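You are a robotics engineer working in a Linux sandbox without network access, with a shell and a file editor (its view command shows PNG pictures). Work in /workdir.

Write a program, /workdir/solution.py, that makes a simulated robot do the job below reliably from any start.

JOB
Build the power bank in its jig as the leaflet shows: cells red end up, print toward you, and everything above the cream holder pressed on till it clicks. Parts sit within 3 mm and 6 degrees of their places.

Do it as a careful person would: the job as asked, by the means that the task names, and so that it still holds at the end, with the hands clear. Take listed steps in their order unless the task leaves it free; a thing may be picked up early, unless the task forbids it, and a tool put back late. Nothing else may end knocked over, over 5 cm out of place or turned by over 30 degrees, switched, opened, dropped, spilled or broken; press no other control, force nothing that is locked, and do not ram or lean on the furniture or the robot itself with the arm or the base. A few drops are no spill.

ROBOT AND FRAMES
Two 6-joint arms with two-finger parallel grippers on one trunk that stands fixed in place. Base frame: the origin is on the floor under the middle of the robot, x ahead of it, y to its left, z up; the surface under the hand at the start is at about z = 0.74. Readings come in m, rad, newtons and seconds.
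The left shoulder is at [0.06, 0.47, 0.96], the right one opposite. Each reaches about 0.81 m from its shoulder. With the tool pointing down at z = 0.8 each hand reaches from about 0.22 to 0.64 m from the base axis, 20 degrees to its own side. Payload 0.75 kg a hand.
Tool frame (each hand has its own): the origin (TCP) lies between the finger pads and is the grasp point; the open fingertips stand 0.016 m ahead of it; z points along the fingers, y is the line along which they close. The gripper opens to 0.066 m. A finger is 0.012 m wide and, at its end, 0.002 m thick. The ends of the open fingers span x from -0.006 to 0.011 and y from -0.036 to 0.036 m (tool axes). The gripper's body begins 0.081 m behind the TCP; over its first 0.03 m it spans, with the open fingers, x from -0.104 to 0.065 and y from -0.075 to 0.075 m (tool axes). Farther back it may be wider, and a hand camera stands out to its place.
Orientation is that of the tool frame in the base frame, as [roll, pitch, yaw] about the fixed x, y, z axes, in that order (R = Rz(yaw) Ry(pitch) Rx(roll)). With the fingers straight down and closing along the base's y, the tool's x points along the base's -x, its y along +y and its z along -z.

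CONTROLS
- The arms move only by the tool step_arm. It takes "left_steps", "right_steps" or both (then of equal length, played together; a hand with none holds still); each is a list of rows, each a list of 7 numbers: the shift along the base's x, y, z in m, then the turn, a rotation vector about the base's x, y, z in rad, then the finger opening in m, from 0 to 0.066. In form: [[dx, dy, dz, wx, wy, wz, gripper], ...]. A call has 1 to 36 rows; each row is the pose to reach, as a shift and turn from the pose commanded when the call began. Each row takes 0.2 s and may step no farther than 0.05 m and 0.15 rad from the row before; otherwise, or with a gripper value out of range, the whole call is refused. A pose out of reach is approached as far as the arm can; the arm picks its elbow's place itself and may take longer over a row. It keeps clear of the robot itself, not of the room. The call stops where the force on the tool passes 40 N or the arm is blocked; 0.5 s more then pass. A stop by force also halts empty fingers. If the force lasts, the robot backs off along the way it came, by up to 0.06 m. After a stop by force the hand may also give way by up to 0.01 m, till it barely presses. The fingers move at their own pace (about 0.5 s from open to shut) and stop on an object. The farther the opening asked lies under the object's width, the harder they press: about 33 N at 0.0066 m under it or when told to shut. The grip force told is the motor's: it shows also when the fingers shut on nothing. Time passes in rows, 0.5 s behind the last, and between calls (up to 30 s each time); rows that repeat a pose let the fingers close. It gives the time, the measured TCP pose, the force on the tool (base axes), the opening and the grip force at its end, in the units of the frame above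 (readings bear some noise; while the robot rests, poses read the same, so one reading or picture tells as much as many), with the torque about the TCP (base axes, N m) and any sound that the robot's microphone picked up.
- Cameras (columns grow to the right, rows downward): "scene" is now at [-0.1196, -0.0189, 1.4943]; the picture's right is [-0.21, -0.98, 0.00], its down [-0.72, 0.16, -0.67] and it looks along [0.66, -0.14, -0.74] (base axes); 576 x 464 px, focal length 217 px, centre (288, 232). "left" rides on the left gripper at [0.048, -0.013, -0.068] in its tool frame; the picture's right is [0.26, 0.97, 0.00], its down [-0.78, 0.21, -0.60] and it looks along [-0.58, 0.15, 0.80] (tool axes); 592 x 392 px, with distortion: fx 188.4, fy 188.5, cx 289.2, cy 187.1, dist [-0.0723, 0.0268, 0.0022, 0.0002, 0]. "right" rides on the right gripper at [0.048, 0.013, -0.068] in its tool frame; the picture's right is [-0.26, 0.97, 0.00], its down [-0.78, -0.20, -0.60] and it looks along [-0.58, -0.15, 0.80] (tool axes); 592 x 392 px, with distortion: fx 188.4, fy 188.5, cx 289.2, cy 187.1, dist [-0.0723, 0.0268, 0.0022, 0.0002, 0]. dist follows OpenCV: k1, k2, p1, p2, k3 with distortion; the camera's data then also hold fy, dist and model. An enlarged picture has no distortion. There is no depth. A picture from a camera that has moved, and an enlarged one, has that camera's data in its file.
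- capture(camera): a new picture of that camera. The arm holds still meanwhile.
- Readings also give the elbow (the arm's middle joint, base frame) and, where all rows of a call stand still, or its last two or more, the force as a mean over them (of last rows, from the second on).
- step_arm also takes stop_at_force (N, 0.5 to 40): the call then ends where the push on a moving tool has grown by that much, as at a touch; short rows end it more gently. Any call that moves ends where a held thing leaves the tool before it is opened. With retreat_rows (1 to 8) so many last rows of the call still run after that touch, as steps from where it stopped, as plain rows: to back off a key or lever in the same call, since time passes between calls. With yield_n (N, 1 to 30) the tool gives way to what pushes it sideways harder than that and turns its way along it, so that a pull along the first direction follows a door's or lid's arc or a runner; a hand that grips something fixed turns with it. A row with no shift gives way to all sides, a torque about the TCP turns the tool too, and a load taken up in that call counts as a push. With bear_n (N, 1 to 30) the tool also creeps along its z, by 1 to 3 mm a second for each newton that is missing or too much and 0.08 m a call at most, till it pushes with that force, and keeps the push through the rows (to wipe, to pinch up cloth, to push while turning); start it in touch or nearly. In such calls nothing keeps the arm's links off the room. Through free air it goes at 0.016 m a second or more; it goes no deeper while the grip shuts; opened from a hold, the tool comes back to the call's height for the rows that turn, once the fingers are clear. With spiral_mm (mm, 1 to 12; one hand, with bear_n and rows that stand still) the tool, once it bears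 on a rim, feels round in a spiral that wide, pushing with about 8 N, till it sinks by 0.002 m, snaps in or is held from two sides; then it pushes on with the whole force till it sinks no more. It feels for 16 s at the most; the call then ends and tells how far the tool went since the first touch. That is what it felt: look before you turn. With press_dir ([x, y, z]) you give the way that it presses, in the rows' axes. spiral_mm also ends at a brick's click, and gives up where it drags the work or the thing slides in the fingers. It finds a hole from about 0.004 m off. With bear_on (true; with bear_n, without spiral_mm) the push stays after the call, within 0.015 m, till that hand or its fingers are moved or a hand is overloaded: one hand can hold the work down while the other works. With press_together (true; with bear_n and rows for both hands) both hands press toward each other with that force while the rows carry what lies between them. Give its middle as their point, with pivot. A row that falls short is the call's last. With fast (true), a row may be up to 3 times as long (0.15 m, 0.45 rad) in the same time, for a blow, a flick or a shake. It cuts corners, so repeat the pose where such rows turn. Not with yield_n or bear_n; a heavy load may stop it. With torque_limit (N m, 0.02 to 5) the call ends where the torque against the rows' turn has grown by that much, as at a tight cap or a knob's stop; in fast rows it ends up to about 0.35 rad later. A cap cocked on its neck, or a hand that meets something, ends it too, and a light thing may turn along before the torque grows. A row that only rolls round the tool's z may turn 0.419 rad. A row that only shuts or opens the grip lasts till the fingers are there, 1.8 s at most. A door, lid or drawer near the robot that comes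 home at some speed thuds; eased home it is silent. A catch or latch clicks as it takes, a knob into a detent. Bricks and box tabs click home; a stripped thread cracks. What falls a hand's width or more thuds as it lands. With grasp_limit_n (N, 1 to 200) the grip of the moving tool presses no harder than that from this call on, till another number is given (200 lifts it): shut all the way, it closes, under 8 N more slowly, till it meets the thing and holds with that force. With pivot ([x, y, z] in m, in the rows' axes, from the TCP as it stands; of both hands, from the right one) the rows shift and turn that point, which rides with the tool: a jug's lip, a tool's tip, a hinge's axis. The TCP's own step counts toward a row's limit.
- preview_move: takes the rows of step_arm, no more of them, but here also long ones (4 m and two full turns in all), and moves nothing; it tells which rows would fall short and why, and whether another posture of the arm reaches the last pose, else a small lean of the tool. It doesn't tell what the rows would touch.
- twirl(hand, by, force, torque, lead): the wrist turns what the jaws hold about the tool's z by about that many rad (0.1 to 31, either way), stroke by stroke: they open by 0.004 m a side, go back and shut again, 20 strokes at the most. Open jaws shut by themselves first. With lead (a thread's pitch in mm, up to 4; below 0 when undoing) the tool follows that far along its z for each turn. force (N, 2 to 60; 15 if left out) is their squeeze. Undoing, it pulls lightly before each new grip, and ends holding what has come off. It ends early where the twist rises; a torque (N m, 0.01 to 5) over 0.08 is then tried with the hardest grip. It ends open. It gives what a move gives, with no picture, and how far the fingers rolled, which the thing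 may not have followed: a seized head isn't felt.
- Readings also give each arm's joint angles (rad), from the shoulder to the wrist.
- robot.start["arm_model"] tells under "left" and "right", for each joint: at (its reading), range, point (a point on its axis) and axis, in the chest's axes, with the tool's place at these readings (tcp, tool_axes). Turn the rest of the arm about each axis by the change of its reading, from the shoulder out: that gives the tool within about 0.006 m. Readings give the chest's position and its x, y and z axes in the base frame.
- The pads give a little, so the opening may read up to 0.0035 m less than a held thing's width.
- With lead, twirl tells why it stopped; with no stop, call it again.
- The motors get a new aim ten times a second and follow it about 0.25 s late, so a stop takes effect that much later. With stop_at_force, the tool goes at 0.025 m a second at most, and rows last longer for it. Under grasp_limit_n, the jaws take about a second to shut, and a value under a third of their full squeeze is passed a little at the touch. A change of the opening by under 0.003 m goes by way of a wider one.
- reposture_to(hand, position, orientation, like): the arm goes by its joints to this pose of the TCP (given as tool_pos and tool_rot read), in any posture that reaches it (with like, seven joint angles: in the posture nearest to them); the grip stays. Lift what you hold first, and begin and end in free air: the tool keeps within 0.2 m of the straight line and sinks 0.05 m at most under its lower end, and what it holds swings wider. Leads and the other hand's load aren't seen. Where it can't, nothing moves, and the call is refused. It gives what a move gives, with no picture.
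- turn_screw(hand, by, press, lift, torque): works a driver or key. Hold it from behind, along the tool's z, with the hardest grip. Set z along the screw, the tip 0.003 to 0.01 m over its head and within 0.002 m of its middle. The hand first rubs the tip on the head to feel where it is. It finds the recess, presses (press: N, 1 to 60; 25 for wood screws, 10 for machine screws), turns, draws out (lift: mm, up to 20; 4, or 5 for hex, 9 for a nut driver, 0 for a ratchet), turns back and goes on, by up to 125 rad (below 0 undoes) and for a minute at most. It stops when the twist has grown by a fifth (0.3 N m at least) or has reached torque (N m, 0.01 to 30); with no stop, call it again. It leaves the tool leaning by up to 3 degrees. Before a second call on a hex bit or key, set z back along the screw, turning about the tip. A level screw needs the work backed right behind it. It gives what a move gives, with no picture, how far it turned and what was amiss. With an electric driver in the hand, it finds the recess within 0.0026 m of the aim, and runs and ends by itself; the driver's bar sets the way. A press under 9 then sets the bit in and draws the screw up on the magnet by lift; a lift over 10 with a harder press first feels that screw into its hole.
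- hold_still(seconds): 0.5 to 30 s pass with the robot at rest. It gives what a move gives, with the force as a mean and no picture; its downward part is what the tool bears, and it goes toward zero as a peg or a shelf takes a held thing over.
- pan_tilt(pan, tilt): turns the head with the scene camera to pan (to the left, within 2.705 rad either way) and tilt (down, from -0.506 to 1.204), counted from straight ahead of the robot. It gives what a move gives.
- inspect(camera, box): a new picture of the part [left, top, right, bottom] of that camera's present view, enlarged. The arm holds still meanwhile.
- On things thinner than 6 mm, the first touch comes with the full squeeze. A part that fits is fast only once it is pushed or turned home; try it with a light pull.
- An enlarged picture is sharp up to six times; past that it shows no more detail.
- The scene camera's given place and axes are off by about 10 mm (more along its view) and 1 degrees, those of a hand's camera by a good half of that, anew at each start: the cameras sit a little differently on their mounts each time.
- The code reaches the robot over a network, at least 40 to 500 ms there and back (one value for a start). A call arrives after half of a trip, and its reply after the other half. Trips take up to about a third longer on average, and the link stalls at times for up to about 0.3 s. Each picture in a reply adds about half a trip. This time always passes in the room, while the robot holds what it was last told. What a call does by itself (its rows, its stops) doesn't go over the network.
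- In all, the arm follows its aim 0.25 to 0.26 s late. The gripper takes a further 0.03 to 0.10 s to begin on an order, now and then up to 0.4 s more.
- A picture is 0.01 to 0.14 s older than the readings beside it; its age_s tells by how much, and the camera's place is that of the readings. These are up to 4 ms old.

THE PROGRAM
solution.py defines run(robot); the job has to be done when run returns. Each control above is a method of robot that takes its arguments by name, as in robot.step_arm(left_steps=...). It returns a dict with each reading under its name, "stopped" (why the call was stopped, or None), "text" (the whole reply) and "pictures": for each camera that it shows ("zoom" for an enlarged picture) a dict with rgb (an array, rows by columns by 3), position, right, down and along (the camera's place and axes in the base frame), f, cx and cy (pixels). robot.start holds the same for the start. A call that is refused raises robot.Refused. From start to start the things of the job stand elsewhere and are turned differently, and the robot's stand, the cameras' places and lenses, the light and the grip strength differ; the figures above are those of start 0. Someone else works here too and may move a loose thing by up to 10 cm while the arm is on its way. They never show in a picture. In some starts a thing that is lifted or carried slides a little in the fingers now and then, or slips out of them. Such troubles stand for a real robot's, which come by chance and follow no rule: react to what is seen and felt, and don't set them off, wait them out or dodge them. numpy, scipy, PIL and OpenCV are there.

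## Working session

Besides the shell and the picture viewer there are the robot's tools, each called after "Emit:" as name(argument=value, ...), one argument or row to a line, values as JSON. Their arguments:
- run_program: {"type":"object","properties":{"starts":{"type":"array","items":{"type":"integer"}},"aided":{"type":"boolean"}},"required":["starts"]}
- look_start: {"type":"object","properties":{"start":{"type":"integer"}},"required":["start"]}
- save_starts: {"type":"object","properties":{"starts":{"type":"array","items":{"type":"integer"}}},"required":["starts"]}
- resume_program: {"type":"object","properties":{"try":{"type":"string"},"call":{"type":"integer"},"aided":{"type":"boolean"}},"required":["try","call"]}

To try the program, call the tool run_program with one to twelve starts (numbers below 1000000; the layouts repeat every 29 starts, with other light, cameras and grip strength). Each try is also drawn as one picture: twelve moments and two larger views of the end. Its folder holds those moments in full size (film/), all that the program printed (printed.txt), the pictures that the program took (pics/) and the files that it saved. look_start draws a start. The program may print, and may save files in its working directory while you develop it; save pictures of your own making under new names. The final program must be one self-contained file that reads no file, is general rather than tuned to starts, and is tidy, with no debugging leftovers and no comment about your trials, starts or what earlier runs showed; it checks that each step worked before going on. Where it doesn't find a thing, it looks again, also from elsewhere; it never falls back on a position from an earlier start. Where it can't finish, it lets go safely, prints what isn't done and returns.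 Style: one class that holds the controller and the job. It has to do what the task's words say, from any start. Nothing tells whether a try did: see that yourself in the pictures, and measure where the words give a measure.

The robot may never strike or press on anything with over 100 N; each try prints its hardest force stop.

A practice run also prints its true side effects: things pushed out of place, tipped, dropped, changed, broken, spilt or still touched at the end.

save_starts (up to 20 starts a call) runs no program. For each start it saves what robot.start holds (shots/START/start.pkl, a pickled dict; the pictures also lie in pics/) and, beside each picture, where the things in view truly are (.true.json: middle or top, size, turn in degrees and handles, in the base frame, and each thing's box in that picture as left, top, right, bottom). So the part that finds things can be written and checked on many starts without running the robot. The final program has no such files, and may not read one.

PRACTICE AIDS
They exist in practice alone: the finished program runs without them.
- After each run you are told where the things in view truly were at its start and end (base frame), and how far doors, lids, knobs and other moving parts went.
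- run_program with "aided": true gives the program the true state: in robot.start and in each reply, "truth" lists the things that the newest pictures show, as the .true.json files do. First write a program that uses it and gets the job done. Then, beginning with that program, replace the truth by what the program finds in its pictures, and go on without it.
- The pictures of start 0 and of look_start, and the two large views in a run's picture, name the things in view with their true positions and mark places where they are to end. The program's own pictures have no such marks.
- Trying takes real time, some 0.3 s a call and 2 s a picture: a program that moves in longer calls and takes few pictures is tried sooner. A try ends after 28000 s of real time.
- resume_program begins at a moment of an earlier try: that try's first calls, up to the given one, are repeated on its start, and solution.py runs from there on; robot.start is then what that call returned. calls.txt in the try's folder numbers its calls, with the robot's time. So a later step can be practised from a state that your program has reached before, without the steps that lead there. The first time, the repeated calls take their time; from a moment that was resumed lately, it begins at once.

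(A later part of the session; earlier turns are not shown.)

```bash
cd /workdir/src; cat a_pose.py b_shapes.py c_vision.py
```

```text
"""Builds the power bank in its jig."""
from types import SimpleNamespace as Record

import cv2
import numpy as np
from scipy.optimize import least_squares
from scipy.spatial import ConvexHull
from scipy.spatial.transform import Rotation

MM = 1e-3
DEG = np.pi / 180
EYE = np.eye(4)
X, Y, Z = np.eye(3)


# ---------------------------------------------------------------- poses
# Poses are 4 x 4 matrices; most helpers also take stacks of them.

def unit(v):
    v = np.asarray(v, float)
    return v / np.maximum(np.linalg.norm(v, axis=-1, keepdims=True), 1e-12)


def turn(rotvec):
    rotvec = np.asarray(rotvec, float)
    return Rotation.from_rotvec(rotvec.reshape(-1, 3)).as_matrix().reshape(rotvec.shape + (3,))


def pose(rot=np.eye(3), at=(0, 0, 0)):
    rot, at = np.asarray(rot), np.asarray(at, float)
    m = np.zeros(np.broadcast_shapes(rot.shape[:-2], at.shape[:-1]) + (4, 4))
    m[..., :3, :3], m[..., :3, 3], m[..., 3, 3] = rot, at, 1
    return m


def inverse(m):
    back = np.swapaxes(m[..., :3, :3], -1, -2)
    return pose(back, -(back @ m[..., :3, 3:])[..., 0])


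def carry(m, points):
    """Points given in the frame of pose m, in the frame that m is given in."""
    at = m[..., None, :3, 3] if np.ndim(points) > 1 else m[..., :3, 3]
    return np.asarray(points) @ np.swapaxes(m[..., :3, :3], -1, -2) + at


def shifted(m, by):
    return pose(m[..., :3, :3], m[..., :3, 3] + by)


def nudged(m, step):
    """Pose m after a shift step[:3] and a turn step[3:] about its own origin."""
    return pose(turn(step[..., 3:]) @ m[..., :3, :3], m[..., :3, 3] + step[..., :3])


def offset(a, b):
    """The step with which nudged() takes pose a to pose b."""
    rot = b[..., :3, :3] @ np.swapaxes(a[..., :3, :3], -1, -2)
    rotvec = Rotation.from_matrix(rot.reshape(-1, 3, 3)).as_rotvec().reshape(rot.shape[:-1])
    return np.concatenate([b[..., :3, 3] - a[..., :3, 3], rotvec], axis=-1)


def spread(shift, angle):
    """The covariance of a pose from the standard deviations of its place and its turn."""
    return np.diag(np.square(np.r_[np.broadcast_to(shift, 3), np.broadcast_to(angle, 3)]))


def about(cover, m, centre):
    """A covariance of shifts and turns about a centre, as one about the origin of pose m."""
    lever = np.eye(6)
    lever[:3, 3:] = np.cross(np.eye(3), m[:3, 3] - centre).T
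    return lever @ cover @ lever.T


def turned(cover, rot):
    """A covariance given in the axes rot, in the axes that rot is given in."""
    both = np.kron(np.eye(2), rot)
    return both @ cover @ both.T
# ---------------------------------------------------------------- shapes
# A shape is put together from pieces, given in millimetres. Its edge samples hold a point, a
# tangent, the normals of the two faces that meet there and the radius by which the edge is rounded.
# Its solids are convex hulls, each of one colour but for some patches.

FACES = 12
# A paint's tint (log red / green, log blue / green) at its palest and its fullest, the tint's scatter,
# the least and the greatest log brightness, and how often it turns up unexpectedly.
PAINT = dict(mat=(-0.17, 0.09, -0.38, 0.24, 0.03, 4.15, 4.9, 0.03), table=(0.07, -0.19, 0.10, -0.27, 0.025, 4.45, 5.15, 0.03),
             grey=(0, -0.01, -0.05, 0.02, 0.025, 3.7, 4.7, 0.03), black=(0.02, -0.06, -0.04, 0.02, 0.025, 2.9, 4.5, 1),
             slate=(-0.10, 0.05, -0.26, 0.17, 0.03, 3.0, 4.4, 1), silver=(0.02, -0.06, -0.05, 0.03, 0.04, 4.0, 5.6, 0.3),
             white=(0.02, -0.06, -0.05, 0.03, 0.025, 4.7, 5.7, 1), cream=(0.02, -0.11, 0.04, -0.17, 0.02, 4.85, 5.5, 1),
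             teal=(-0.22, -0.08, -0.78, -0.09, 0.045, 3.7, 5.0, 1), red=(0.3, -0.07, 1.1, -0.16, 0.055, 3.7, 5.0, 1),
             green=(-0.11, -0.1, -0.85, -0.47, 0.045, 3.5, 5.1, 1), orange=(0.35, -0.35, 0.75, -1.1, 0.07, 3.6, 5.1, 1),
             gold=(0.1, -0.4, 0.2, -0.9, 0.06, 4.0, 5.2, 0.3), azure=(-0.45, 0.3, -0.8, 0.5, 0.05, 4.4, 5.2, 0.3))
COLOURS = tuple(PAINT)
PAINTS, RARITY = np.float32(list(PAINT.values()))[:, :-1], np.float32(list(PAINT.values()))[:, -1]
WONT = np.float32([2, 1.2] + [5] * (len(COLOURS) - 2))
MAT_COLOUR = np.float32([66, 90, 105])
MAY_LOOK = dict(silver=("white", "black", "grey", "cream"), white=("cream", "silver"), black=("grey",), grey=("black", "silver"))
KINSHIP = np.float32([[a == b or b in MAY_LOOK.get(a, ()) for a in COLOURS] for b in COLOURS])


def count(length, step):
    return max(2, int(round(length / step)))


def samples(points, tangent, n1, n2, radius=0.0, side=0.0):
    rows = np.zeros((len(points), 14))
    rows[:, 0:3], rows[:, 3:6], rows[:, 6:9], rows[:, 9:12] = np.asarray(points) * MM, tangent, n1, n2
    rows[:, 12], rows[:, 13] = radius * MM, side
    return rows


def line(a, b, n1, n2, radius=0.0, side=0.0):
    a, b = np.array(a, float), np.array(b, float)
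    length = np.linalg.norm(b - a)
    n = count(length, max(1.5, 0.35 * length ** 0.6))
    along = (np.arange(n)[:, None] + 0.5) / n
    return samples(a + along * (b - a), unit(b - a), n1, n2, radius, side)


def ring(x, y, z, radius, axial, radial, rounding=0.0):
    n = count(2 * np.pi * radius, 1.2 + 0.15 * radius)
    angle = 2 * np.pi * (np.arange(n) + 0.5) / n
    out = np.c_[np.cos(angle), np.sin(angle), np.zeros(n)]
    return samples([x, y, z] + radius * out, np.cross(Z, out), axial * Z, radial * out if radial else axial * Z, rounding)


def solid(corners, colour, rounding=0.0):
    corners = np.array(corners, float) * MM
    planes = np.unique(ConvexHull(corners).equations.round(7), axis=0)
    planes = np.vstack([planes] + [planes[:1]] * (FACES - len(planes)))
    return Record(corners=corners, planes=planes, colour=colour, inset=(0.1 + 0.35 * rounding) * MM)


def around(middle, width):
    return middle - width / 2, middle + width / 2


def both_sides(near, far):
    return (near, far), (-far, -near)


def spans_of(*spans):
    """Spans as pairs of ends; a single number is a width about 0."""
    return np.array([around(0, s) if np.isscalar(s) else s for s in spans], float)


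def patch(x, y, z, colour, round_one=False):
    """A stretch of the surface that has another colour, or none because it is a hole."""
    return [Record(spans=spans_of(x, y, z) * MM, colour=colour, order=2 if round_one else np.inf)]


def box(x, y, z, colour, rounding=0.0):
    spans, edges = spans_of(x, y, z), []
    for axis in range(3):
        i, j = (axis + 1) % 3, (axis + 2) % 3
        for si in (-1, 1):
            for sj in (-1, 1):
                ends = np.zeros((2, 3))
                ends[:, axis] = spans[axis] + [rounding, -rounding]
                ends[:, i] = spans[i, max(si, 0)] - si * rounding
                ends[:, j] = spans[j, max(sj, 0)] - sj * rounding
                edges.append(line(*ends, si * np.eye(3)[i], sj * np.eye(3)[j], rounding))
    corners = [(a, b, c) for a in spans[0] for b in spans[1] for c in spans[2]]
    return edges + [solid(corners, colour, rounding)]


def rod(x, y, z, diameter, colour, rounding=0.0, ends=(-1, 1)):
    """An upright cylinder; ends tells which of its rims make an edge."""
    r = diameter / 2
    low, high = z[0] + rounding, z[1] - rounding
    parts = [line((x, y, low), (x, y, high), 0, 0, r, side) for side in (-1, 1)]
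    parts += [ring(x, y, high if end > 0 else low, r - rounding, end, 1, rounding) for end in ends]
    angle = np.arange(10) * np.pi / 5
    return parts + [solid([(x + r * np.cos(a), y + r * np.sin(a), h) for a in angle for h in z], colour, rounding)]


def bore(x, y, z, diameter, facing=1):
    return [ring(x, y, z, diameter / 2, facing, -1)] + patch(around(x, diameter), around(y, diameter), around(z, 0.6), None, True)


def disc(z, diameter, colour):
    """A round patch of colour on a top face."""
    return [ring(0, 0, z, diameter / 2, 1, 0)] + patch(diameter, diameter, around(z, 0.6), colour, True)


def window(x, y, z, width, depth, facing=1, colour=None):
    """A square opening, or a patch of colour, in a level face."""
    w, d = width / 2, depth / 2
    return ([line((x - w, y + s * d, z), (x + w, y + s * d, z), facing * Z, -s * Y) for s in (-1, 1)]
            + [line((x + s * w, y - d, z), (x + s * w, y + d, z), facing * Z, -s * X) for s in (-1, 1)]
            + patch(around(x, width), around(y, depth), around(z, 0.8), colour))


def shape(*pieces):
    items = [item for piece in pieces for item in piece]
    solids, patches = ([item for item in items if hasattr(item, key)] for key in ("planes", "spans"))
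    edges = [item for item in items if isinstance(item, np.ndarray)]
    planes = np.array([s.planes for s in solids])
    inner = planes.copy()
    inner[..., 3] += np.array([[s.inset] for s in solids])
    corners = np.array([np.resize(s.corners, (2 * FACES, 3)) for s in solids])
    low, high = corners.min((0, 1)), corners.max((0, 1))
    return Record(edges=np.vstack([np.zeros((0, 14))] + edges), solids=solids, patches=patches, planes=planes, inner=inner,
                  corners=corners, middle=(low + high) / 2, size=high - low)


def surface(body, n):
    """About n points spread over a shape's surface, with their normals and colours and the area that each stands for."""
    hulls = [ConvexHull(s.corners) for s in body.solids]
    triangles = np.vstack([hull.points[hull.simplices] for hull in hulls])
    normals = np.vstack([hull.equations[:, :3] for hull in hulls])
    colours = np.array([s.colour for s, hull in zip(body.solids, hulls) for _ in hull.simplices], object)
    areas = np.cumsum(np.linalg.norm(np.cross(*np.moveaxis(triangles[:, 1:] - triangles[:, :1], 1, 0)), axis=1) / 2)
    which = np.searchsorted(areas, (np.arange(n) + 0.5) / n * areas[-1])
    shares = np.outer(np.arange(n), [0.7548776662, 0.5698402910]) % 1
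    shares = np.where(shares.sum(1, keepdims=True) > 1, 1 - shares, shares)
    points = (np.c_[1 - shares.sum(1), shares][:, None] @ triangles[which])[:, 0]
    normals, colours = normals[which], colours[which]
    for each in body.patches:
        where = np.abs(points - each.spans.mean(1)) / np.ptp(each.spans, axis=1) * 2
        colours[(np.linalg.norm(where[:, :2], each.order, axis=1) < 1) & (where[:, 2] < 1)] = each.colour
    keep = (distances(points + 0.2 * MM * normals, placed((body, EYE))) > 0) & colours.astype(bool)
    return Record(points=points[keep], normals=normals[keep], colours=np.array([COLOURS.index(c) for c in colours[keep]]), area=areas[-1] / n)


def joined(*bodies):
    """One shape out of some (shape, pose) pairs."""
    edges, solids = [], []
    for body, m in bodies:
        rows = body.edges.copy()
        rows[:, :12] = (rows[:, :12].reshape(-1, 3) @ m[:3, :3].T).reshape(-1, 12)
        rows[:, :3] += m[:3, 3]
        edges.append(rows)
        solids += [Record(corners=carry(m, s.corners), planes=planes, colour=s.colour, inset=s.inset)
                   for s, planes in zip(body.solids, placed((body, m)).planes)]
    return shape(edges, solids)


def placed(*bodies):
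    """The solids of some (shape, pose) pairs, with the boxes that bound them."""
    planes, corners = [np.zeros((0, FACES, 4))], [np.zeros((0, 2 * FACES, 3))]
    for body, m in bodies:
        normals = body.planes[..., :3] @ m[:3, :3].T
        planes.append(np.dstack([normals, body.planes[..., 3] - normals @ m[:3, 3]]))
        corners.append(carry(m, body.corners))
    corners = np.vstack(corners)
    return Record(planes=np.vstack(planes), low=corners.min(1), high=corners.max(1))


def distances(points, solids, cap=25 * MM):
    """How far each point is at least from the solids (negative inside), up to cap."""
    flat = points.reshape(-1, 3).astype(np.float32)
    out = np.full(len(flat), cap, np.float32)
    order = np.flatnonzero(flat[:, 2] < solids.high[:, 2].max(initial=-1) + cap)
    order = order[np.argsort(flat[order, 0])]
    x, y, z = columns = np.ascontiguousarray(flat[order].T)
    for planes, low, high in zip(solids.planes.astype(np.float32), solids.low - cap, solids.high + cap):
        span = slice(*np.searchsorted(x, np.float32([low[0], high[0]])))
        near = span.start + np.flatnonzero((y[span] > low[1]) & (y[span] < high[1]) & (z[span] > low[2]) & (z[span] < high[2]))
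        if len(near):
            depth = (planes[:, :3] @ columns[:, near] + planes[:, 3:]).max(0)
            out[order[near]] = np.minimum(out[order[near]], depth)
    return out.reshape(points.shape[:-1])


def hidden(points, eye, planes):
    """Which points have one of these convex solids between them and the eye."""
    if not len(planes) or not len(points):
        return np.zeros(len(points), bool)
    flat = planes.reshape(-1, 4).astype(np.float32)
    near = (flat[:, :3] @ points.T.astype(np.float32) + flat[:, 3:]).reshape(len(planes), FACES, -1)
    far = (flat[:, :3] @ eye.astype(np.float32) + flat[:, 3]).reshape(len(planes), FACES, 1)
    with np.errstate(divide="ignore", invalid="ignore"):
        cut = near / (near - far)
    enter = np.where(near > 0, np.where(far > 0, 2, cut), 0).max(1)
    leave = np.where((near <= 0) & (far > 0), cut, 1).min(1)
    return (enter < leave).any(0)
# ---------------------------------------------------------------- pictures

def picture(data):
    """A reply's picture without distortion, with its camera's pose as told and its edge strengths."""
    rgb = np.ascontiguousarray(data["rgb"], np.uint8)
    f, cx, cy = data["f"], data["cx"], data["cy"]
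    if "dist" in data:
        lens = np.array([[f, 0, cx], [0, data.get("fy", f), cy], [0, 0, 1]])
        rgb = cv2.undistort(rgb, lens, np.array(data["dist"]), None, np.array([[f, 0, cx], [0, f, cy], [0, 0, 1]]))
    axes = Rotation.from_matrix(np.column_stack([data["right"], data["down"], data["along"]])).as_matrix()
    smooth = cv2.GaussianBlur(rgb.astype(np.float32), (0, 0), 0.8)
    gx, gy = cv2.Scharr(smooth, -1, 1, 0) / 32, cv2.Scharr(smooth, -1, 0, 1) / 32
    level = cv2.GaussianBlur(smooth.mean(2), (0, 0), 5)
    tensor = np.dstack([(gx * gx).mean(2), (gx * gy).mean(2), (gy * gy).mean(2), level])
    grain = float(np.sqrt(np.median(tensor[::3, ::3, 0] + tensor[::3, ::3, 2])))
    return Record(rgb=rgb, smooth=smooth, tensor=tensor, grain=grain, f=f, centre=np.array([cx, cy]),
                  size=np.array(rgb.shape[1::-1]), pose=pose(axes, data["position"]), cover=np.zeros((6, 6)),
                  blockers=np.zeros((0, FACES, 4)), maps={}, gain=np.ones(3, np.float32), expected=np.zeros(rgb.shape[:2], np.uint16))


def project(pic, points):
    local = (np.asarray(points) - pic.pose[:3, 3]) @ pic.pose[:3, :3]
    depth = np.maximum(local[..., 2], 1e-3)
    return pic.centre + pic.f * local[..., :2] / depth[..., None], depth


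def in_view(pic, pixels, border=2):
    return ((pixels > border) & (pixels < pic.size - 1 - border)).all(-1)


def ray_to_level(pic, pixels, z):
    ways = np.insert((np.asarray(pixels) - pic.centre) / pic.f, 2, 1, axis=-1) @ pic.pose[:3, :3].T
    return pic.pose[:3, 3] + ways * ((z - pic.pose[2, 3]) / np.minimum(ways[..., 2], -1e-3))[..., None]


def lookup(image, pixels):
    pixels = pixels.astype(np.float32)
    grid = pixels.reshape(len(pixels), -1, 2)
    values = cv2.remap(image, grid[..., 0], grid[..., 1], cv2.INTER_LINEAR, borderMode=cv2.BORDER_REPLICATE)
    return values.reshape(pixels.shape[:-1] + image.shape[2:])


def edge_points(body, eye):
    """Where a shape's edge samples appear from an eye in its own frame, and which of them face it."""
    e = body.edges
    core, tangent, n1, n2, radius, side = e[:, :3], e[:, 3:6], e[:, 6:9], e[:, 9:12], e[:, 12:13], e[:, 13]
    sight = unit(eye - core)
    a, b = (n1 * sight).sum(1), (n2 * sight).sum(1)
    across = np.cross(tangent, sight)
    sine = np.linalg.norm(across, axis=1)
    across = unit(across)
    across *= np.where(side != 0, side, np.sign((across * (n1 + n2)).sum(1)))[:, None]
    rim = (side != 0) | (a * b < 0)
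    out = np.where(rim[:, None], across, unit(n1 + n2))
    shown = ((side != 0) | (np.maximum(a, b) > 0.08)) & (sine > 0.2)
    return core + radius * out, out, shown, rim


def outline(body, m, pic):
    """The edge samples of a shape at pose m that the picture shows."""
    eye = carry(inverse(m), pic.pose[:3, 3])
    local, out, shown, rim = edge_points(body, eye)
    points = carry(m, local)
    pixels, depth = project(pic, points)
    index = np.flatnonzero(shown & in_view(pic, pixels) & (depth > 0.015))
    index = index[~hidden(local[index] + 0.1 * MM * out[index], eye, body.inner)]
    index = index[~hidden(points[index], pic.pose[:3, 3], pic.blockers)]
    along = unit(project(pic, carry(m, local[index] + MM * body.edges[index, 3:6]))[0] - pixels[index])
    return Record(index=index, local=local[index], points=points[index], pixels=pixels[index], depth=depth[index],
                  normals=np.c_[-along[:, 1], along[:, 0]], rim=rim[index])


def edge_strength(pic, tensor, nx, ny):
    """The gradient along a direction, and how surely (0 to 1) that is an edge."""
    xx, xy, yy, level = np.moveaxis(tensor, -1, 0)
    along = np.maximum(nx * nx * xx + 2 * nx * ny * xy + ny * ny * yy, 0)
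    clean = np.sqrt(np.maximum(along - 2.5 * np.maximum(xx + yy - along, 0), 0))
    excess = np.maximum(clean - 1.2 * pic.grain, 0)
    return np.sqrt(along), excess / (excess + 0.8 + 0.02 * level)


def edge_candidates(pic, seen, reach):
    """For each sample, the offsets along its normal at which the picture has an edge, and their weights."""
    steps = np.arange(-reach - 1, reach + 2)
    normal = seen.normals[:, None]
    spots = seen.pixels[:, None] + steps[:, None] * normal
    aside = 1.3 * normal[..., ::-1] * [1, -1]
    tensor = sum(lookup(pic.tensor, spots + s * aside) for s in (-1, 0, 1)) / 3
    slope, sure = edge_strength(pic, tensor, normal[..., 0], normal[..., 1])
    before, middle, after = slope[:, :-2], slope[:, 1:-1], slope[:, 2:]
    peak = (middle >= before) & (middle > after) & in_view(pic, spots[:, 1:-1])
    fine = np.clip(0.5 * (after - before) / np.maximum(2 * middle - before - after, 1e-6), -0.5, 0.5)
    return steps[1:-1] + fine, np.where(peak, sure[:, 1:-1], 0)


def nearest_edges(offsets, weights, expected, width):
    score = weights ** 2 / (1 + ((offsets - expected[:, None]) / width) ** 2)
    rows, best = np.arange(len(score)), score.argmax(1)
    return offsets[rows, best], weights[rows, best]


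def illusion(body, m, pic):
    """The covariance by which a shape may seem to be off: the camera's pose and the shape's size are not exact."""
    sight = np.r_[(carry(m, body.middle) - pic.pose[:3, 3]) * 0.12 * MM / np.median(body.size), 0, 0, 0]
    return about(pic.cover, m, np.zeros(3)) + np.outer(sight, sight)


def fit(body, start, pic, cover, slack=3 * MM, anchor=None):
    """Refines a shape's pose until its edges lie on those of the picture.

    cover is the covariance of the anchor pose (the start, if none is given); slack is how far off
    the start may be. The result holds the pose as it seems, and what follows for the true pose."""
    anchor = start if anchor is None else anchor
    m, prior = start, np.linalg.inv(cover + illusion(body, anchor, pic))
    for reach in (slack, slack / 2, min(slack / 4, 0.6 * MM)):
        seen = outline(body, m, pic)
        if len(seen.index) < 6:
            return Record(pose=anchor, seems=anchor, match=0.0, cover=cover, seen=0)
        pixels = max(reach * pic.f / np.median(seen.depth), 1.6)
        candidates = edge_candidates(pic, seen, int(min(1.5 * pixels + 2, 45)))
        for narrow in (1.0, 0.7, 0.5, 0.4):
            points = carry(m, seen.local)
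            now, depth = project(pic, points)
            moved = ((now - seen.pixels) * seen.normals).sum(1)
            width = max(narrow * pixels, 0.8)
            found, sure = nearest_edges(*candidates, moved, width)
            miss = found - moved
            slant = ((now - pic.centre) / pic.f * seen.normals).sum(1)
            pull = np.c_[seen.normals, -slant] @ pic.pose[:3, :3].T * (pic.f / depth)[:, None]
            rows = np.c_[pull, np.cross(points - m[:3, 3], pull)]
            noise = 0.5 ** 2 + (0.12 * MM * pic.f / depth) ** 2
            weight = sure * np.where(seen.rim, 1, 0.5) / (1 + (miss / width) ** 2) ** 2 / noise / max(1, len(miss) / 60)
            information = prior + rows.T @ (rows * weight[:, None])
            m = nudged(m, np.linalg.solve(information, prior @ offset(m, anchor) + rows.T @ (weight * miss)))
    share = cover @ prior
    return Record(pose=nudged(anchor, share @ offset(anchor, m)), seems=m, seen=len(miss),
                  match=float(np.mean(np.minimum(2 * sure, 1) * np.exp(-0.125 * miss ** 2 / noise))),
                  cover=cover - share @ cover + share @ np.linalg.inv(information) @ share.T)


def edge_maps(pic, shrink):
    """Edge sureness in eight directions, at 1 / shrink of the picture's size."""
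    if not pic.maps:
        angles = np.arange(8, dtype=np.float32) * np.float32(np.pi / 8)
        pic.maps[1] = [edge_strength(pic, pic.tensor, np.cos(a), np.sin(a))[1] for a in angles]
    if shrink not in pic.maps:
        kernel = np.ones((shrink | 1, shrink | 1), np.uint8)
        maps = np.array([cv2.blur(cv2.dilate(m, kernel), kernel.shape)[::shrink, ::shrink] for m in pic.maps[1]])
        pic.maps[shrink] = np.pad(maps, ((0, 0), (1, 1), (1, 1)), constant_values=0.2)
    return pic.maps[shrink]


def search(body, start, pic, cover, tries=1500):
    """Poses, best first, whose edges match the picture; cover is the covariance of the start's error."""
    seen = outline(body, start, pic)
    if len(seen.index) < 6:
        return [start]
    every = slice(None, None, max(1, len(seen.index) // 110))
    points, normals = seen.points[every], seen.normals[every]
    way = np.round(np.arctan2(normals[:, 1], normals[:, 0]) * 8 / np.pi).astype(int) % 8
    values, vectors = np.linalg.eigh(cover)
    root = vectors * np.sqrt(np.maximum(values, 0))
    random = np.random.default_rng(0)
    arms = ((points - start[:3, 3]) @ pic.pose[:3, :3]).astype(np.float32)
    origin = (start[:3, 3] - pic.pose[:3, 3]) @ pic.pose[:3, :3]

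    def pixels_after(draws):
        steps = (draws @ root.T).reshape(-1, 2, 3) @ pic.pose[:3, :3]
        local = turn(steps[:, 1]).astype(np.float32) @ arms.T + (origin + steps[:, 0]).astype(np.float32)[..., None]
        return local[:, :2] / np.maximum(local[:, 2:], 1e-3) * np.float32(pic.f) + pic.centre.astype(np.float32)[:, None]

    blur = np.sqrt(np.median(np.square(pixels_after(np.eye(6)) - seen.pixels[every].T).sum((0, 1))))
    best, scale = np.zeros((1, 6)), 1.2
    for _ in range(4):
        shrink = int(min((2, 3, 5, 8), key=lambda s: abs(s - blur * scale / 4)))
        draws = np.vstack([best, best[random.integers(len(best), size=tries)] + scale * random.normal(size=(tries, 6))])
        maps = edge_maps(pic, shrink)
        col, row = np.moveaxis((pixels_after(draws) / shrink + 1.5).astype(np.int32), 1, 0)
        score = maps[way, np.clip(row, 0, maps.shape[1] - 1), np.clip(col, 0, maps.shape[2] - 1)].mean(1)
        best = draws[np.argsort(0.003 * np.square(draws).sum(1) - score)[:25]]
        if blur * scale < 4:
            break
        scale, tries = 0.4 * scale, max(tries // 2, 400)
    spots, kept = pixels_after(best), []
    for i in range(len(best)):
        if all(np.abs(spots[i] - spots[k]).mean() > 2.5 for k in kept):
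            kept.append(i)
    return [nudged(start, root @ best[i]) for i in kept[:3]]


def locate(body, start, pic, cover, tries=1500):
    """Searches about the start for the shape in the picture and fits it there."""
    slack = 5 * min(np.linalg.norm(carry(start, body.middle) - pic.pose[:3, 3]), 0.3) / pic.f
    guesses = search(body, start, pic, cover + illusion(body, start, pic), tries)
    return max((fit(body, m, pic, cover, slack, start) for m in guesses), key=lambda found: found.match)
```

```bash
cd /workdir/src; cat c_zcolour.py d_arm.py e_parts.py
```

```text
# ---------------------------------------------------------------- colours

def likeness(rgb):
    """How likely each paint is to look like these white-balanced colours."""
    logs = np.log(rgb + 8)[..., None, :]
    tint, light = logs[..., ::2] - logs[..., 1:2], logs.mean(-1)
    pale, full, width, dark, bright = PAINTS[:, :2], PAINTS[:, 2:4], *PAINTS[:, 4:].T
    length = np.linalg.norm(full - pale, axis=1)
    along = np.clip(((tint - pale) * (full - pale)).sum(-1) / length ** 2, 0, 1)
    off = np.square(tint - pale - along[..., None] * (full - pale)).sum(-1) / width ** 2 + np.square((light - np.clip(light, dark, bright)) / 0.1)
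    return (1 + off / 8) ** -5 / (2.5 * width * (length + 2.5 * width) * (bright - dark + 0.25))


def expect(pic, body, m, anything=False):
    """Marks the colours that a known shape gives to the picture."""
    extra = {each.colour for each in body.patches} - {None}
    for piece, corners in zip(body.solids, carry(m, body.corners)):
        pixels, depth = project(pic, corners)
        if depth.max() > 0.01:
            names = COLOURS if anything else {piece.colour} | extra
            names = set(names).union(*[MAY_LOOK.get(name, ()) for name in names])
            hull = cv2.convexHull(np.clip(pixels, -5000, 5000).astype(np.int32))
            mask = cv2.polylines(cv2.fillConvexPoly(np.zeros_like(pic.expected), hull, 1), [hull], True, 1, 5)
            pic.expected |= mask * np.uint16(sum(1 << COLOURS.index(name) for name in names))


def evidence(pic, pixels, like=None):
    """For each paint, from 1 where a pixel shows it unexpectedly to below 0 where it shows the bare mat or table."""
    like = likeness(lookup(pic.smooth, pixels) * pic.gain) if like is None else like
    col, row = np.moveaxis(np.clip(pixels.round().astype(int), 0, pic.size - 1), -1, 0)
    known = (pic.expected[row, col][..., None] >> np.arange(len(COLOURS), dtype=np.uint16)) & 1
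    share = like * np.where(known, WONT, RARITY)
    share /= share.sum(-1, keepdims=True) + 0.15
    return (np.minimum((share * (1 - known)) @ KINSHIP, 1) - 0.6 * share[..., :2].sum(-1, keepdims=True)) * in_view(pic, pixels, 0)[..., None]


def showing(part, m, pic, blocked=True):
    """The pixels and colours of the part's surface in a picture, and the share of its usual size that each stands for."""
    skin, eye = part.skin, carry(inverse(m), pic.pose[:3, 3])
    facing = (unit(eye - skin.points) * skin.normals).sum(1)
    index = np.flatnonzero(facing > 0.1)
    index = index[~hidden(skin.points[index] + 0.2 * MM * skin.normals[index], eye, part.shape.inner)]
    if blocked:
        index = index[~hidden(carry(m, skin.points[index]), pic.pose[:3, 3], pic.blockers)]
    return project(pic, carry(m, skin.points[index]))[0], skin.colours[index], facing[index] * 4 / len(skin.points)


def agreement(part, m, pic):
    """How well the picture's colours bear out the part at this pose (about 1 at best), and how much of it is in view."""
    pixels, colours, shares = showing(part, m, pic)
    if not len(shares):
        return 0.0, 0.0
    return float(evidence(pic, pixels)[np.arange(len(shares)), colours] @ shares), float(in_view(pic, pixels) @ shares)


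def ground(points):
    """The height of the mat or the table under some points, on the whole."""
    return TABLE * np.mean((np.abs(points[..., :2] - STATION.solids[0].corners.mean(0)[:2]) > np.ptp(STATION.solids[0].corners, axis=0)[:2] / 2).any(-1), axis=-1)


def laid(part, attitudes, pic, pixels):
    """The part lying in these attitudes with its middle at these pixels."""
    points = carry(attitudes, part.points) - carry(attitudes, part.middle)[:, None]
    level = -points[..., 2].min(1)
    middles = ray_to_level(pic, pixels, level)
    middles = ray_to_level(pic, pixels, level + ground(middles[:, None] + points))
    return shifted(attitudes, middles - carry(attitudes, part.middle))


def apart(part, a, b):
    """The least angle between two poses of a part, given that it looks alike after its turns."""
    return np.arccos(np.clip((((a @ part.turns)[..., :3, :3] * b[..., None, :3, :3]).sum((-1, -2)).max(-1) - 1) / 2, -1, 1))


def guesses(part, pic, pixel, most=6):
    """Poses of the part, all unlike, that fit the colours about a pixel best."""
    poses = laid(part, part.attitudes, pic, pixel)
    step = part.size.max() / 24 * pic.f / project(pic, poses[0, :3, 3])[1]
    fine = np.moveaxis(np.mgrid[-62:62, -62:62][::-1], 0, -1) / 2 + 0.25
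    maps = evidence(pic, pixel + step * fine).reshape(62, 2, 62, 2, -1).mean((1, 3))
    shifts = np.mgrid[-10:11, -10:11].reshape(2, -1).T
    scores, best = np.zeros(len(poses)), np.zeros((len(poses), 2))
    for i, m in enumerate(poses):
        pixels, colours, shares = showing(part, m, pic, False)
        col, row = np.clip(((pixels - pixel) / step + 31).astype(int), 10, 51).T
        table = shares @ maps.take(((row * 62 + col) * len(COLOURS) + colours)[:, None] + shifts @ [1, 62] * len(COLOURS))
        scores[i], best[i] = table.max(), shifts[table.argmax()]
    poses, kept = laid(part, part.attitudes, pic, pixel + step * best), []
    for i in np.argsort(-scores):
        if len(kept) < most and scores[i] > max(0.5 * scores.max(), 0.1) and (apart(part, poses[i], poses[kept]) > 20 * DEG).all():
            kept.append(i)
    return poses[kept]


def judge(part, m, pics, cover):
    """Fits a rough pose to some pictures in turn, and scores it by their edges and colours."""
    scores, weights, seems = [0], [0.02], []
    for pic in pics:
        found = locate(part.shape, m, pic, cover, 500)
        colour, seen = agreement(part, found.seems, pic)
        if seen > 0.15 and found.seen:
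            weights.append(min(seen, 0.6))
            scores.append(found.match + colour / max(seen, 0.6) ** 0.5)
            if found.match > 0.4:
                m, cover = found.pose, found.cover + spread(0.3 * MM, 0.01)
    return Record(part=part, pose=m, cover=cover, score=np.average(scores, weights=weights) - 0.2 * (part.name == "board" and m[2, 2] < 0))


def identify(part, pics, pixel):
    """The part's best pose at a pixel of the first picture."""
    cover = spread([0.04 * part.size.max() + MM] * 2 + [3 * MM], [0.08, 0.08, 0.1])
    options = [judge(part, m, pics, about(cover, m, carry(m, part.middle))) for m in guesses(part, pics[0], pixel)]
    return max(options, key=lambda option: option.score, default=Record(score=0.0))
# ---------------------------------------------------------------- arms and hands
# Joint angles are kept as the right arm counts them; the left arm's readings are mirrored.

AXES = (Z, Y, Y, Z, Y, Z)
LINKS = np.array([(0, 0, 0), (0.05955, 0, 0.3), (0, 0, 0.3), (0, 0, 0), (0, 0, 0), (0, 0, 0.1997)])
LOWEST = np.array([-3.054, -1.815, 0.197, -3.054, -1.833, -3.054])
HIGHEST = np.array([3.054, 1.222, 3.107, 3.054, 2.199, 3.054])
READ = [0, 1, 3, 4, 5, 6]
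STIFFNESS = np.array([43, 265, 227, 10, 37, 10.4])
# How far a joint's aim must lead it, in rad: for the weight that it bears (per N m), and for friction.
SAG = np.array([0, 3.15, 2.3, 17, 12, 30]) * 1e-3
DRAG = np.array([3.5, 4, 8, 3.5, 2, 4]) * 1e-3
LOADED_DRAG = np.array([0, 1.25, 0, 0, 0, 0]) * 1e-3
WIDEST = 0.066
MOUNT = pose(Rotation.from_matrix([[-0.2557, -0.776, -0.5766], [0.9668, -0.2052, -0.1526], [0, -0.5964, 0.8027]]).as_matrix(), (0.0475, 0.0127, -0.068))
PAD = np.array([2.2, 0, 16]) * MM
TIP_EDGES = np.array([(-2.8, 0, 16), (7.1, 0, 16), (2.2, -2, 16), (2.2, 2, 16)]) * MM
# Sections of a finger (y counts outward from the gap) and of the hand behind it: z, x and y spans.
FINGER = (((16, (-2.8, 7.1), (0, 2)), (-40, (-22.6, 17.8), (5.7, 26.6))),
          ((-40, (-24, 24), (5.7, 29)), (-81, (-32, 33), (5.7, 40))))
PALM = (((-81, (-22, 33), (-75, 75)), (-110, (-22, 33), (-75, 75))),
        ((-85, (-104, -22), (-25, 25)), (-135, (-104, -22), (-25, 25))),
        ((-62, (40, 65), (-26, 26)), (-90, (33, 65), (-26, 26))),
        ((-110, (-38, 38), (-40, 40)), (-230, (-35, 35), (-35, 35))))


def chain(joints):
    """The tool's pose, and each joint's axis and a point on it, in the shoulder's frame."""
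    rot, at = np.broadcast_to(np.eye(3), joints.shape[:-1] + (3, 3)), np.zeros(joints.shape[:-1] + (3,))
    axes, points = [], []
    for angle, axis, link in zip(np.moveaxis(joints, -1, 0), AXES, LINKS):
        axes.append(rot @ axis)
        points.append(at)
        rot = rot @ turn(np.multiply.outer(angle, axis))
        at = at + rot @ link
    return pose(rot, at), np.stack(axes, -2), np.stack(points, -2)


def jacobian(joints, point=(0, 0, 0)):
    """How a point of the tool shifts and turns with each joint."""
    tool, axes, points = chain(joints)
    return np.vstack([np.cross(axes, carry(tool, point) - points).T, axes.T])


def weight_torques(joints):
    tool, axes, points = chain(joints)
    loads = ((2, 0.8, 0.7 * points[2]), (3, 0.75, 0.45 * points[2] + 0.55 * points[3]), (6, 0.7, carry(tool, [-0.012, 0, -0.11])))
    return sum(9.81 * mass * (np.cross(centre - points, -Z) * axes).sum(1) * (np.arange(6) < bearers) for bearers, mass, centre in loads)


def joint_solutions(tool):
    """Both wrist postures that give a tool pose in the shoulder's frame; NaN where it is too far."""
    wrist = tool[..., :3, 3] - LINKS[5, 2] * tool[..., :3, 2]
    upper, fore, kink = np.linalg.norm(LINKS[1]), LINKS[2, 2], np.arctan2(LINKS[1, 0], LINKS[1, 2])
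    cosine = (np.square(wrist).sum(-1) - upper ** 2 - fore ** 2) / (2 * upper * fore)
    bend = np.arccos(np.clip(cosine, -1, 1))
    swing = np.arctan2(wrist[..., 1], wrist[..., 0])
    lean = np.arctan2(np.hypot(wrist[..., 0], wrist[..., 1]), wrist[..., 2]) - np.arctan2(fore * np.sin(bend), upper + fore * np.cos(bend))
    rest = turn(np.multiply.outer(-lean - bend, Y)) @ turn(np.multiply.outer(-swing, Z)) @ tool[..., :3, :3]
    both = [np.stack([swing, lean - kink, bend + kink, np.arctan2(s * rest[..., 1, 2], s * rest[..., 0, 2]),
                      s * np.arccos(np.clip(rest[..., 2, 2], -1, 1)), np.arctan2(s * rest[..., 2, 1], -s * rest[..., 2, 0])], -1) for s in (1, -1)]
    return np.where((cosine < 1)[..., None, None], np.stack(both, -2), np.nan)


def leeway(joints):
    """How far a posture is from the joints' limits and from a straight elbow or wrist; 0.3 is well enough."""
    limits = np.minimum(joints - LOWEST, HIGHEST - joints).min(-1)
    return np.nan_to_num(np.minimum(np.minimum(4 * limits, joints[..., 2] - LOWEST[2]), 2 * np.abs(joints[..., 4]) - 0.1), nan=-1)


def joints_for(tool, counted, shift, angle):
    """The joint angles that agree best with a read tool pose and with the coarser joint readings."""
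    weight = np.linalg.inv(spread(shift, angle))
    rows = jacobian(counted)
    return counted + np.linalg.solve(rows.T @ weight @ rows + np.eye(6) / 0.0007 ** 2, rows.T @ weight @ offset(chain(counted)[0], tool))


def section_solid(sections, side=1, gap=0.0):
    return solid([(x, side * (y + gap), z) for z, xs, ys in sections for x in xs for y in ys], None, 0.5)


def fingers_shape(width):
    """The fingers at an opening, with the edges that the hand's own camera sees."""
    gap, pieces = width / MM / 2, []
    for side in (-1, 1):
        pieces += [section_solid(sections, side, gap) for sections in FINGER]
        back, front, outer = (np.array(ends) * [1, side, 1] + side * gap * Y for ends in (
            [(-2.8, -0.1, 16), (-19.1, 4.45, -30)], [(7.15, 0, 16), (15.75, 4.95, -30)], [(7, 1.95, 16), (16.15, 22.2, -30)]))
        inside, top = unit([0, -side, -0.1]), unit([1, 0, 0.3])
        pieces += [line(*back, inside, unit([-1, 0, 0.25])), line(*front, inside, top),
                   line(*outer, top, unit([0, side, 0.35])), line(back[0], front[0], inside, Z)]
    return shape(pieces)


def skin(sections, first, last):
    """Points on a solid's front and sides, from first to last mm apart, each with the margin it needs."""
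    near, far = (np.array([z, *xs, *ys], float) for z, xs, ys in sections)
    rows, along = [], 0.0
    while along < 1.001:
        z, x0, x1, y0, y1 = near + along * (far - near)
        step = first + along * (last - first)
        xs, ys = np.linspace(x0, x1, count(x1 - x0 + step, step)), np.linspace(y0, y1, count(y1 - y0 + step, step))
        rows += [(x, y, z, 0.3 * (step - 2.5)) for x in xs for y in ys if along == 0 or x in (x0, x1) or y in (y0, y1)]
        along += step / (near[0] - far[0])
    return np.array(rows) * MM


PALM_SHAPE = shape([section_solid(sections) for sections in PALM])
WRIST_SHAPE = shape(box(130, 130, (-280, -140), None)[-1:])
FOREARM_SHAPE = shape(box(80, 80, (-40, 330), None)[-1:])
FINGER_SKIN = np.vstack([skin(FINGER[0], 2.5, 10), skin(FINGER[1], 16, 20)])
PALM_SKIN = np.vstack([skin(sections, step, step) for sections, step in zip(PALM, (20, 20, 14, 30))])
SKIN = np.vstack([FINGER_SKIN, FINGER_SKIN * [1, -1, 1, 1], PALM_SKIN])
SWAY = np.repeat([0.5, -0.5, 0], [len(FINGER_SKIN), len(FINGER_SKIN), len(PALM_SKIN)])


def hand_gaps(tools, widths, solids):
    """How far hands at these poses and openings stay from the solids."""
    local = SKIN[:, :3] + np.multiply.outer(np.multiply.outer(widths, SWAY), Y)
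    return (distances(carry(tools, local), solids) - SKIN[:, 3]).min(-1)
# ---------------------------------------------------------------- the station and the parts
# The station's frame has its origin on the mat under the middle of the jig, x to the robot's right,
# y away from it and z up. A part's frame lies the same way when it is seated, with z = 0 at its foot.

TABLE = -8 * MM
CELL_SPOTS = [(x, y) for y in (22, -22) for x in (-39, -13, 13, 39)]
PORTS = (-37, -17, 3)

BASE = shape(
    box(116, 68, (3.6, 22), "black", 0.1), *[bore(x, y, 22, 19.05) for x, y in CELL_SPOTS],
    *[rod(x, 0, (22, 56), 7.6, "black", 0, (1,)) + rod(x, 0, (56, 68), 4.5, "black", 0, ()) for x in (-52.5, 52.5)])
STATION = shape(
    box(800, (-215, 105), (-8, -0.1), "mat", 1),
    *[box(x, 84, (0, 3.3), "silver", 0.1) for x in both_sides(63.6, 72)],
    *[box(x, y, (0, 3.3), "silver", 0.1) for x in both_sides(30, 63.6) for y in both_sides(38.9, 46)],
    *[box(around(-282, 196), around(y, 32), (0, 16), "grey", 0.3) for y in (-110, -175)],
    *[box(around(-190, 84), around(y, 20), (0, 14), "grey", 0.3) + bore(-216, y, 14, 5.7) + bore(-164, y, 14, 5.7) for y in (20, -40)],
    box(around(-70, 80), around(-160, 26), (0, 10), "grey", 0.3), window(-70, -160, 10, 25.2, 5.7),
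    box(around(45, 32), around(-160, 26), (0, 10), "grey", 0.3), window(45, -160, 10, 14, 5.2),
    *[box(around(x, 26), around(-170, 20), (0, 12), "grey", 0.3) + window(x, -170, 12, 13.3, 5.6) for x in (115, 160, 205)],
    *[box(around(x, 7), around(-15, 70), (0, 7), "black", 0.3) for x in (-361, -309)],
    box(116, 68, (3.6, 22), "black", 0.1), *[bore(x, y, 22, 19.05) for x, y in CELL_SPOTS])
# The table, the leaflet and the walls; the platform that bears the arms is given in the robot's frame.
ROOM = shape(*[box(*spans, None)[-1:] for spans in ((1800, (-700, 400), (-200, -8)), (440, (120, 220), (-8, 330)),
                                                    ((-900, -700), (-700, 400), (-8, 900)), (1800, (290, 400), (-8, 900)))])
PLATFORM = shape(box((-300, 185), 1300, (700, 840), None)[-1:])

SHAPES = dict(
    cell=shape(rod(0, 0, (0, 65), 18.5, "teal", 2.5), patch(20, 20, (55.5, 61.5), "red"), disc(65.15, 13.9, "red"), disc(65.15, 6.6, "silver"), patch(14, 14, 1, None, True)),
    holder=shape(box(114, 66, (0, 7), "cream"), box(39.8, 13.9, (7, 16.8), "cream"), window(0, 0, 16.8, 25, 5.2),
                 *[bore(x, y, 7, 19.9) for x, y in CELL_SPOTS], *[bore(x, 0, 7, 5.7) for x in (-52.5, 52.5)],
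                 *[bore(x, y, 7, 4.5) for x in (-26, 26) for y in (-22, 22)]),
    rail=shape(box(100, 12, (12.5, 21), "red", 0.8), *[rod(x, 0, (0.4, 12.5), 3.8, "silver", 1, (-1,)) for x in (-26, 26)],
               *[window(x, 0, 12.2, 9, 9, -1, "silver") + bore(x, 0, 21, 4) for x in (-39, -13, 13, 39)]),
    board=shape(box(96, 27, (7.1, 8.6), "green"), box(24, 4.5, (0, 7.1), "black"),
                *[box(around(x, 14.4), 7, (8.6, 23), "silver") + window(x, 0, 23, 12.7, 4.9) for x in PORTS],
                box(around(24, 18), 7.7, (8.6, 15.7), "black"), box(around(41.8, 6.5), 6.5, (8.6, 13.1), "silver"),
                rod(41.8, 0, (13.1, 24.7), 3.2, "black", 1, (1,))),
    display=shape(box(20, 18, (6, 15.5), "white", 0.6), box(13, 4, (0, 6), "gold"), window(0, 0, 15.5, 17, 15, 1, "black"),
                  patch(15, (-6.8, -4.6), (15, 16), "azure")),
    shell=shape(*[box(124, y, (0, 88), "slate") for y in both_sides(35.4, 38)], *[box(x, 76, (0, 88), "slate") for x in both_sides(59.4, 62)]),
    lid=shape(box(124, 76, (5, 8), "black", 0.2), box(118.5, 70, (0, 5), "black"), box(55, around(19.2, 11), (5, 21.5), "black", 3),
              *[window(x, 0, 8, 15.7, 8.5) for x in PORTS], window(23.9, 0, 8, 18.8, 16.5), bore(41.6, 0, 8, 11.8)),
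    button=shape(rod(0, 0, (0, 14), 10, "orange", 0.9)),
    plug=shape(box(16, 9, (11, 20), "white", 0.6), box(12.4, 4.7, (0.3, 11), "white", 0.2)))


ROUND = pose(turn(np.outer(np.arange(0, 360, 15) * DEG, Z)))
UPRIGHT, ON_FRONT, ON_BACK, ON_TOP = pose(turn(np.outer(np.array([0, 90, -90, 180]) * DEG, X)))
ON_LEFT, ON_RIGHT = pose(turn(np.outer(np.array([-90, 90]) * DEG, Y)))
# The ways in which a loose part may lie, as turns in degrees from upright.
TILTS = {name: [a * X for a in about_x] + [a * Y for a in about_y] for name, about_x, about_y in (
    ("cell", (0, 90, 180), ()), ("holder", (0,), ()), ("rail", (0, 90, 180), ()), ("board", (0, 30, -30, 130, -130, 180), ()),
    ("display", (0, 50, -50, 90, -90, 180), (50, -50, 90, -90)), ("shell", (0,), ()), ("lid", (0,), ()), ("button", (0, 90), ()), ("plug", (0, 85, 180), (85,)))}
SPARES = np.array([2.2, 4, 7]) * MM
LEANS = pose(turn(np.outer(np.array([0, 4, 8, 12]) * DEG, X)))
RUN_IN, LIFT, HOVER, SHORT = 40 * MM, 40 * MM, 12 * MM, 1.8 * MM


def gap_cost(gaps):
    return np.where(gaps > -1.2 * MM, 10 * np.exp(-np.maximum(gaps / (1.2 * MM), -1)), np.inf)


def pinch(at, axis, width, bite=2, cost=0.0, skews=(0,), angles=range(0, 360, 15)):
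    """Grasps, from all sides, that close along an axis on a point; the tips pass it by bite."""
    rows = []
    for angle in angles:
        z = turn(axis * angle * DEG) @ (X if axis is Z else -Z)
        for y in (axis, -axis):
            for skew in skews:
                rot = np.column_stack([np.cross(y, z), y, z]) @ turn(X * skew * DEG)
                rows.append((pose(rot, np.array(at) * MM + rot @ (bite * MM * Z - PAD)), width * MM, cost + 0.1 * abs(skew)))
    return rows


def part(name, seats, entry, release, slopes, turns, rests, *pinches):
    """What there is to know of a kind of part.

    Its mating begins entry mm over the seat, with its foot sloping by so many degrees along x and y;
    from release mm it may be let go. It looks alike after its turns, and lies safely on its rests."""
    body = SHAPES[name]
    grasps, widths, costs = map(np.array, zip(*[row for rows in pinches for row in rows]))
    own = placed((body, EYE))
    free = hand_gaps(grasps, widths, own) > -1.2 * MM
    end_on = (np.linalg.norm(carry(grasps, MOUNT[:3, 3] * [1, 0, 1])[:, :2], axis=1) < 0.018) & (body.size[2] > 3 * body.size[0])
    grasps, widths, costs = grasps[free], widths[free], (costs + 2 * end_on)[free]
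    room = [np.min([hand_gaps(grasps @ pose(at=-back * Z), np.minimum(widths + 2 * spare, WIDEST), own) for back in (0, 0.008, 0.02)], 0) for spare in SPARES]
    attitudes = []
    for m in (pose(turn(np.outer(np.arange(0, 360, 7.5 if body.size.max() > 0.03 else 15) * DEG, Z)))[:, None] @ pose(turn(np.array(TILTS[name]) * DEG))).reshape(-1, 4, 4):
        if not attitudes or apart(Record(turns=turns), m, np.array(attitudes)).min() > 4 * DEG:
            attitudes.append(m)
    return Record(name=name, attitudes=np.array(attitudes), colour=body.solids[0].colour, shape=body, seats=pose(at=np.array(seats) * MM), entry=entry * MM, release=release * MM, slopes=np.array(slopes) * DEG, turns=turns, rests=rests,
                  grasps=grasps, widths=widths, costs=costs, passes={}, room=np.array(room), points=np.vstack([s.corners for s in body.solids] + [body.edges[::4, :3]]),
                  middle=body.middle, size=body.size, skin=surface(body, 500))


HALF = range(0, 181, 15)
CELL = part("cell", [(x, y, 4) for x, y in CELL_SPOTS], 18, 8, (3, 4), ROUND, [UPRIGHT],
            *[pinch((0, 0, z), X, 18.5, bite, angles=HALF) for z, bite in ((57, 3), (36, 4), (14, 4))])
HOLDER = part("holder", [(0, 0, 56)], 13, 5, (0, 0), ROUND[::12], [UPRIGHT],
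              pinch((0, 0, 13.5), X, 39.8, 1), *[pinch((x, 0, 13.5), Y, 13.9, 1, cost=0.02 * x) for x in (0, 13)])
RAIL = part("rail", [(0, y, 56.8) for y in (22, -22)], 5.8, 3, (0, 0), ROUND[::12], [ON_FRONT, ON_TOP],
            pinch((44, 0, 18), Y, 12, cost=1, skews=(0, -5, 5)), *[pinch((x, 0, 17.5), Y, 12, cost=0.015 * x) for x in (0, 26)],
            *[pinch((x, 0, 16.7), Z, 8.8, cost=0.015 * x) for x in (0, 13, 41)])
BOARD = part("board", [(0, 0, 65.7)], 7, 3, (1.5, 5), ROUND[:1], [],
             pinch((-17, 0, 19), X, 54.4, 1), *[pinch((x, 0, 17.5), Y, 7, cost=0.015 * abs(x)) for x in PORTS],
             *[pinch((x, 0, 7.85), Y, 27, 4, cost=1) for x in (-30, 30)], *[pinch((x, y, 7.85), Z, 1.5, 1, cost=1.5) for x in (-30, 30) for y in (-9, 9)])
DISPLAY = part("display", [(24, 0, 75.4)], 6, 3, (3, 5), ROUND[:1], [ON_FRONT, ON_BACK, ON_TOP, ON_LEFT, ON_RIGHT],
               pinch((0, 0, 12), X, 20, 0), pinch((0, 0, 12), Y, 18, 0), pinch((0, 0, 2.5), Y, 4, cost=1), *[pinch((0, y, 10.7), Z, 9.5, 0, cost=1) for y in (-6, 6)])
SHELL = part("shell", [(0, 0, 3.6)], 60, 8, (0, 0), ROUND[:1], [UPRIGHT],
             *[pinch((x, y, 79), X, 2.6, cost=0.03 * abs(y)) for x in (-60.7, 60.7) for y in (-18, 0, 18)],
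             *[pinch((x, y, 79), Y, 2.6, cost=0.03 * abs(x)) for x in (-30, 0, 30) for y in (-36.7, 36.7)])
LID = part("lid", [(0, 0, 86.6)], 5, 3, (1.5, 2), ROUND[:1], [UPRIGHT],
           pinch((0, 19.2, 16), X, 55, 1), *[pinch((x, 19.2, 16), Y, 11, cost=0.02 * abs(x)) for x in (-18, 0, 18)])
BUTTON = part("button", [(41.8, 0, 82.4)], 12, 8, (3, 4), ROUND, [UPRIGHT, ON_TOP],
              pinch((0, 0, 10), X, 10, angles=HALF), pinch((0, 0, 5), X, 10, angles=HALF), pinch((0, 0, 7), Z, 14, 1, cost=1, angles=(0,)))
PLUG = part("plug", [(x, 0, 83.6) for x in PORTS], 5, 3, (3, 5), ROUND[::12], [ON_FRONT, ON_TOP],
            pinch((0, 0, 16.5), X, 16, 1), pinch((0, 0, 16), Y, 9, 1), pinch((0, 0, 4), Y, 4.7, 1, cost=1), pinch((0, 0, 10), Z, 19.7, 1, cost=1))
PARTS = (CELL, HOLDER, RAIL, BOARD, DISPLAY, SHELL, LID, BUTTON, PLUG)
```

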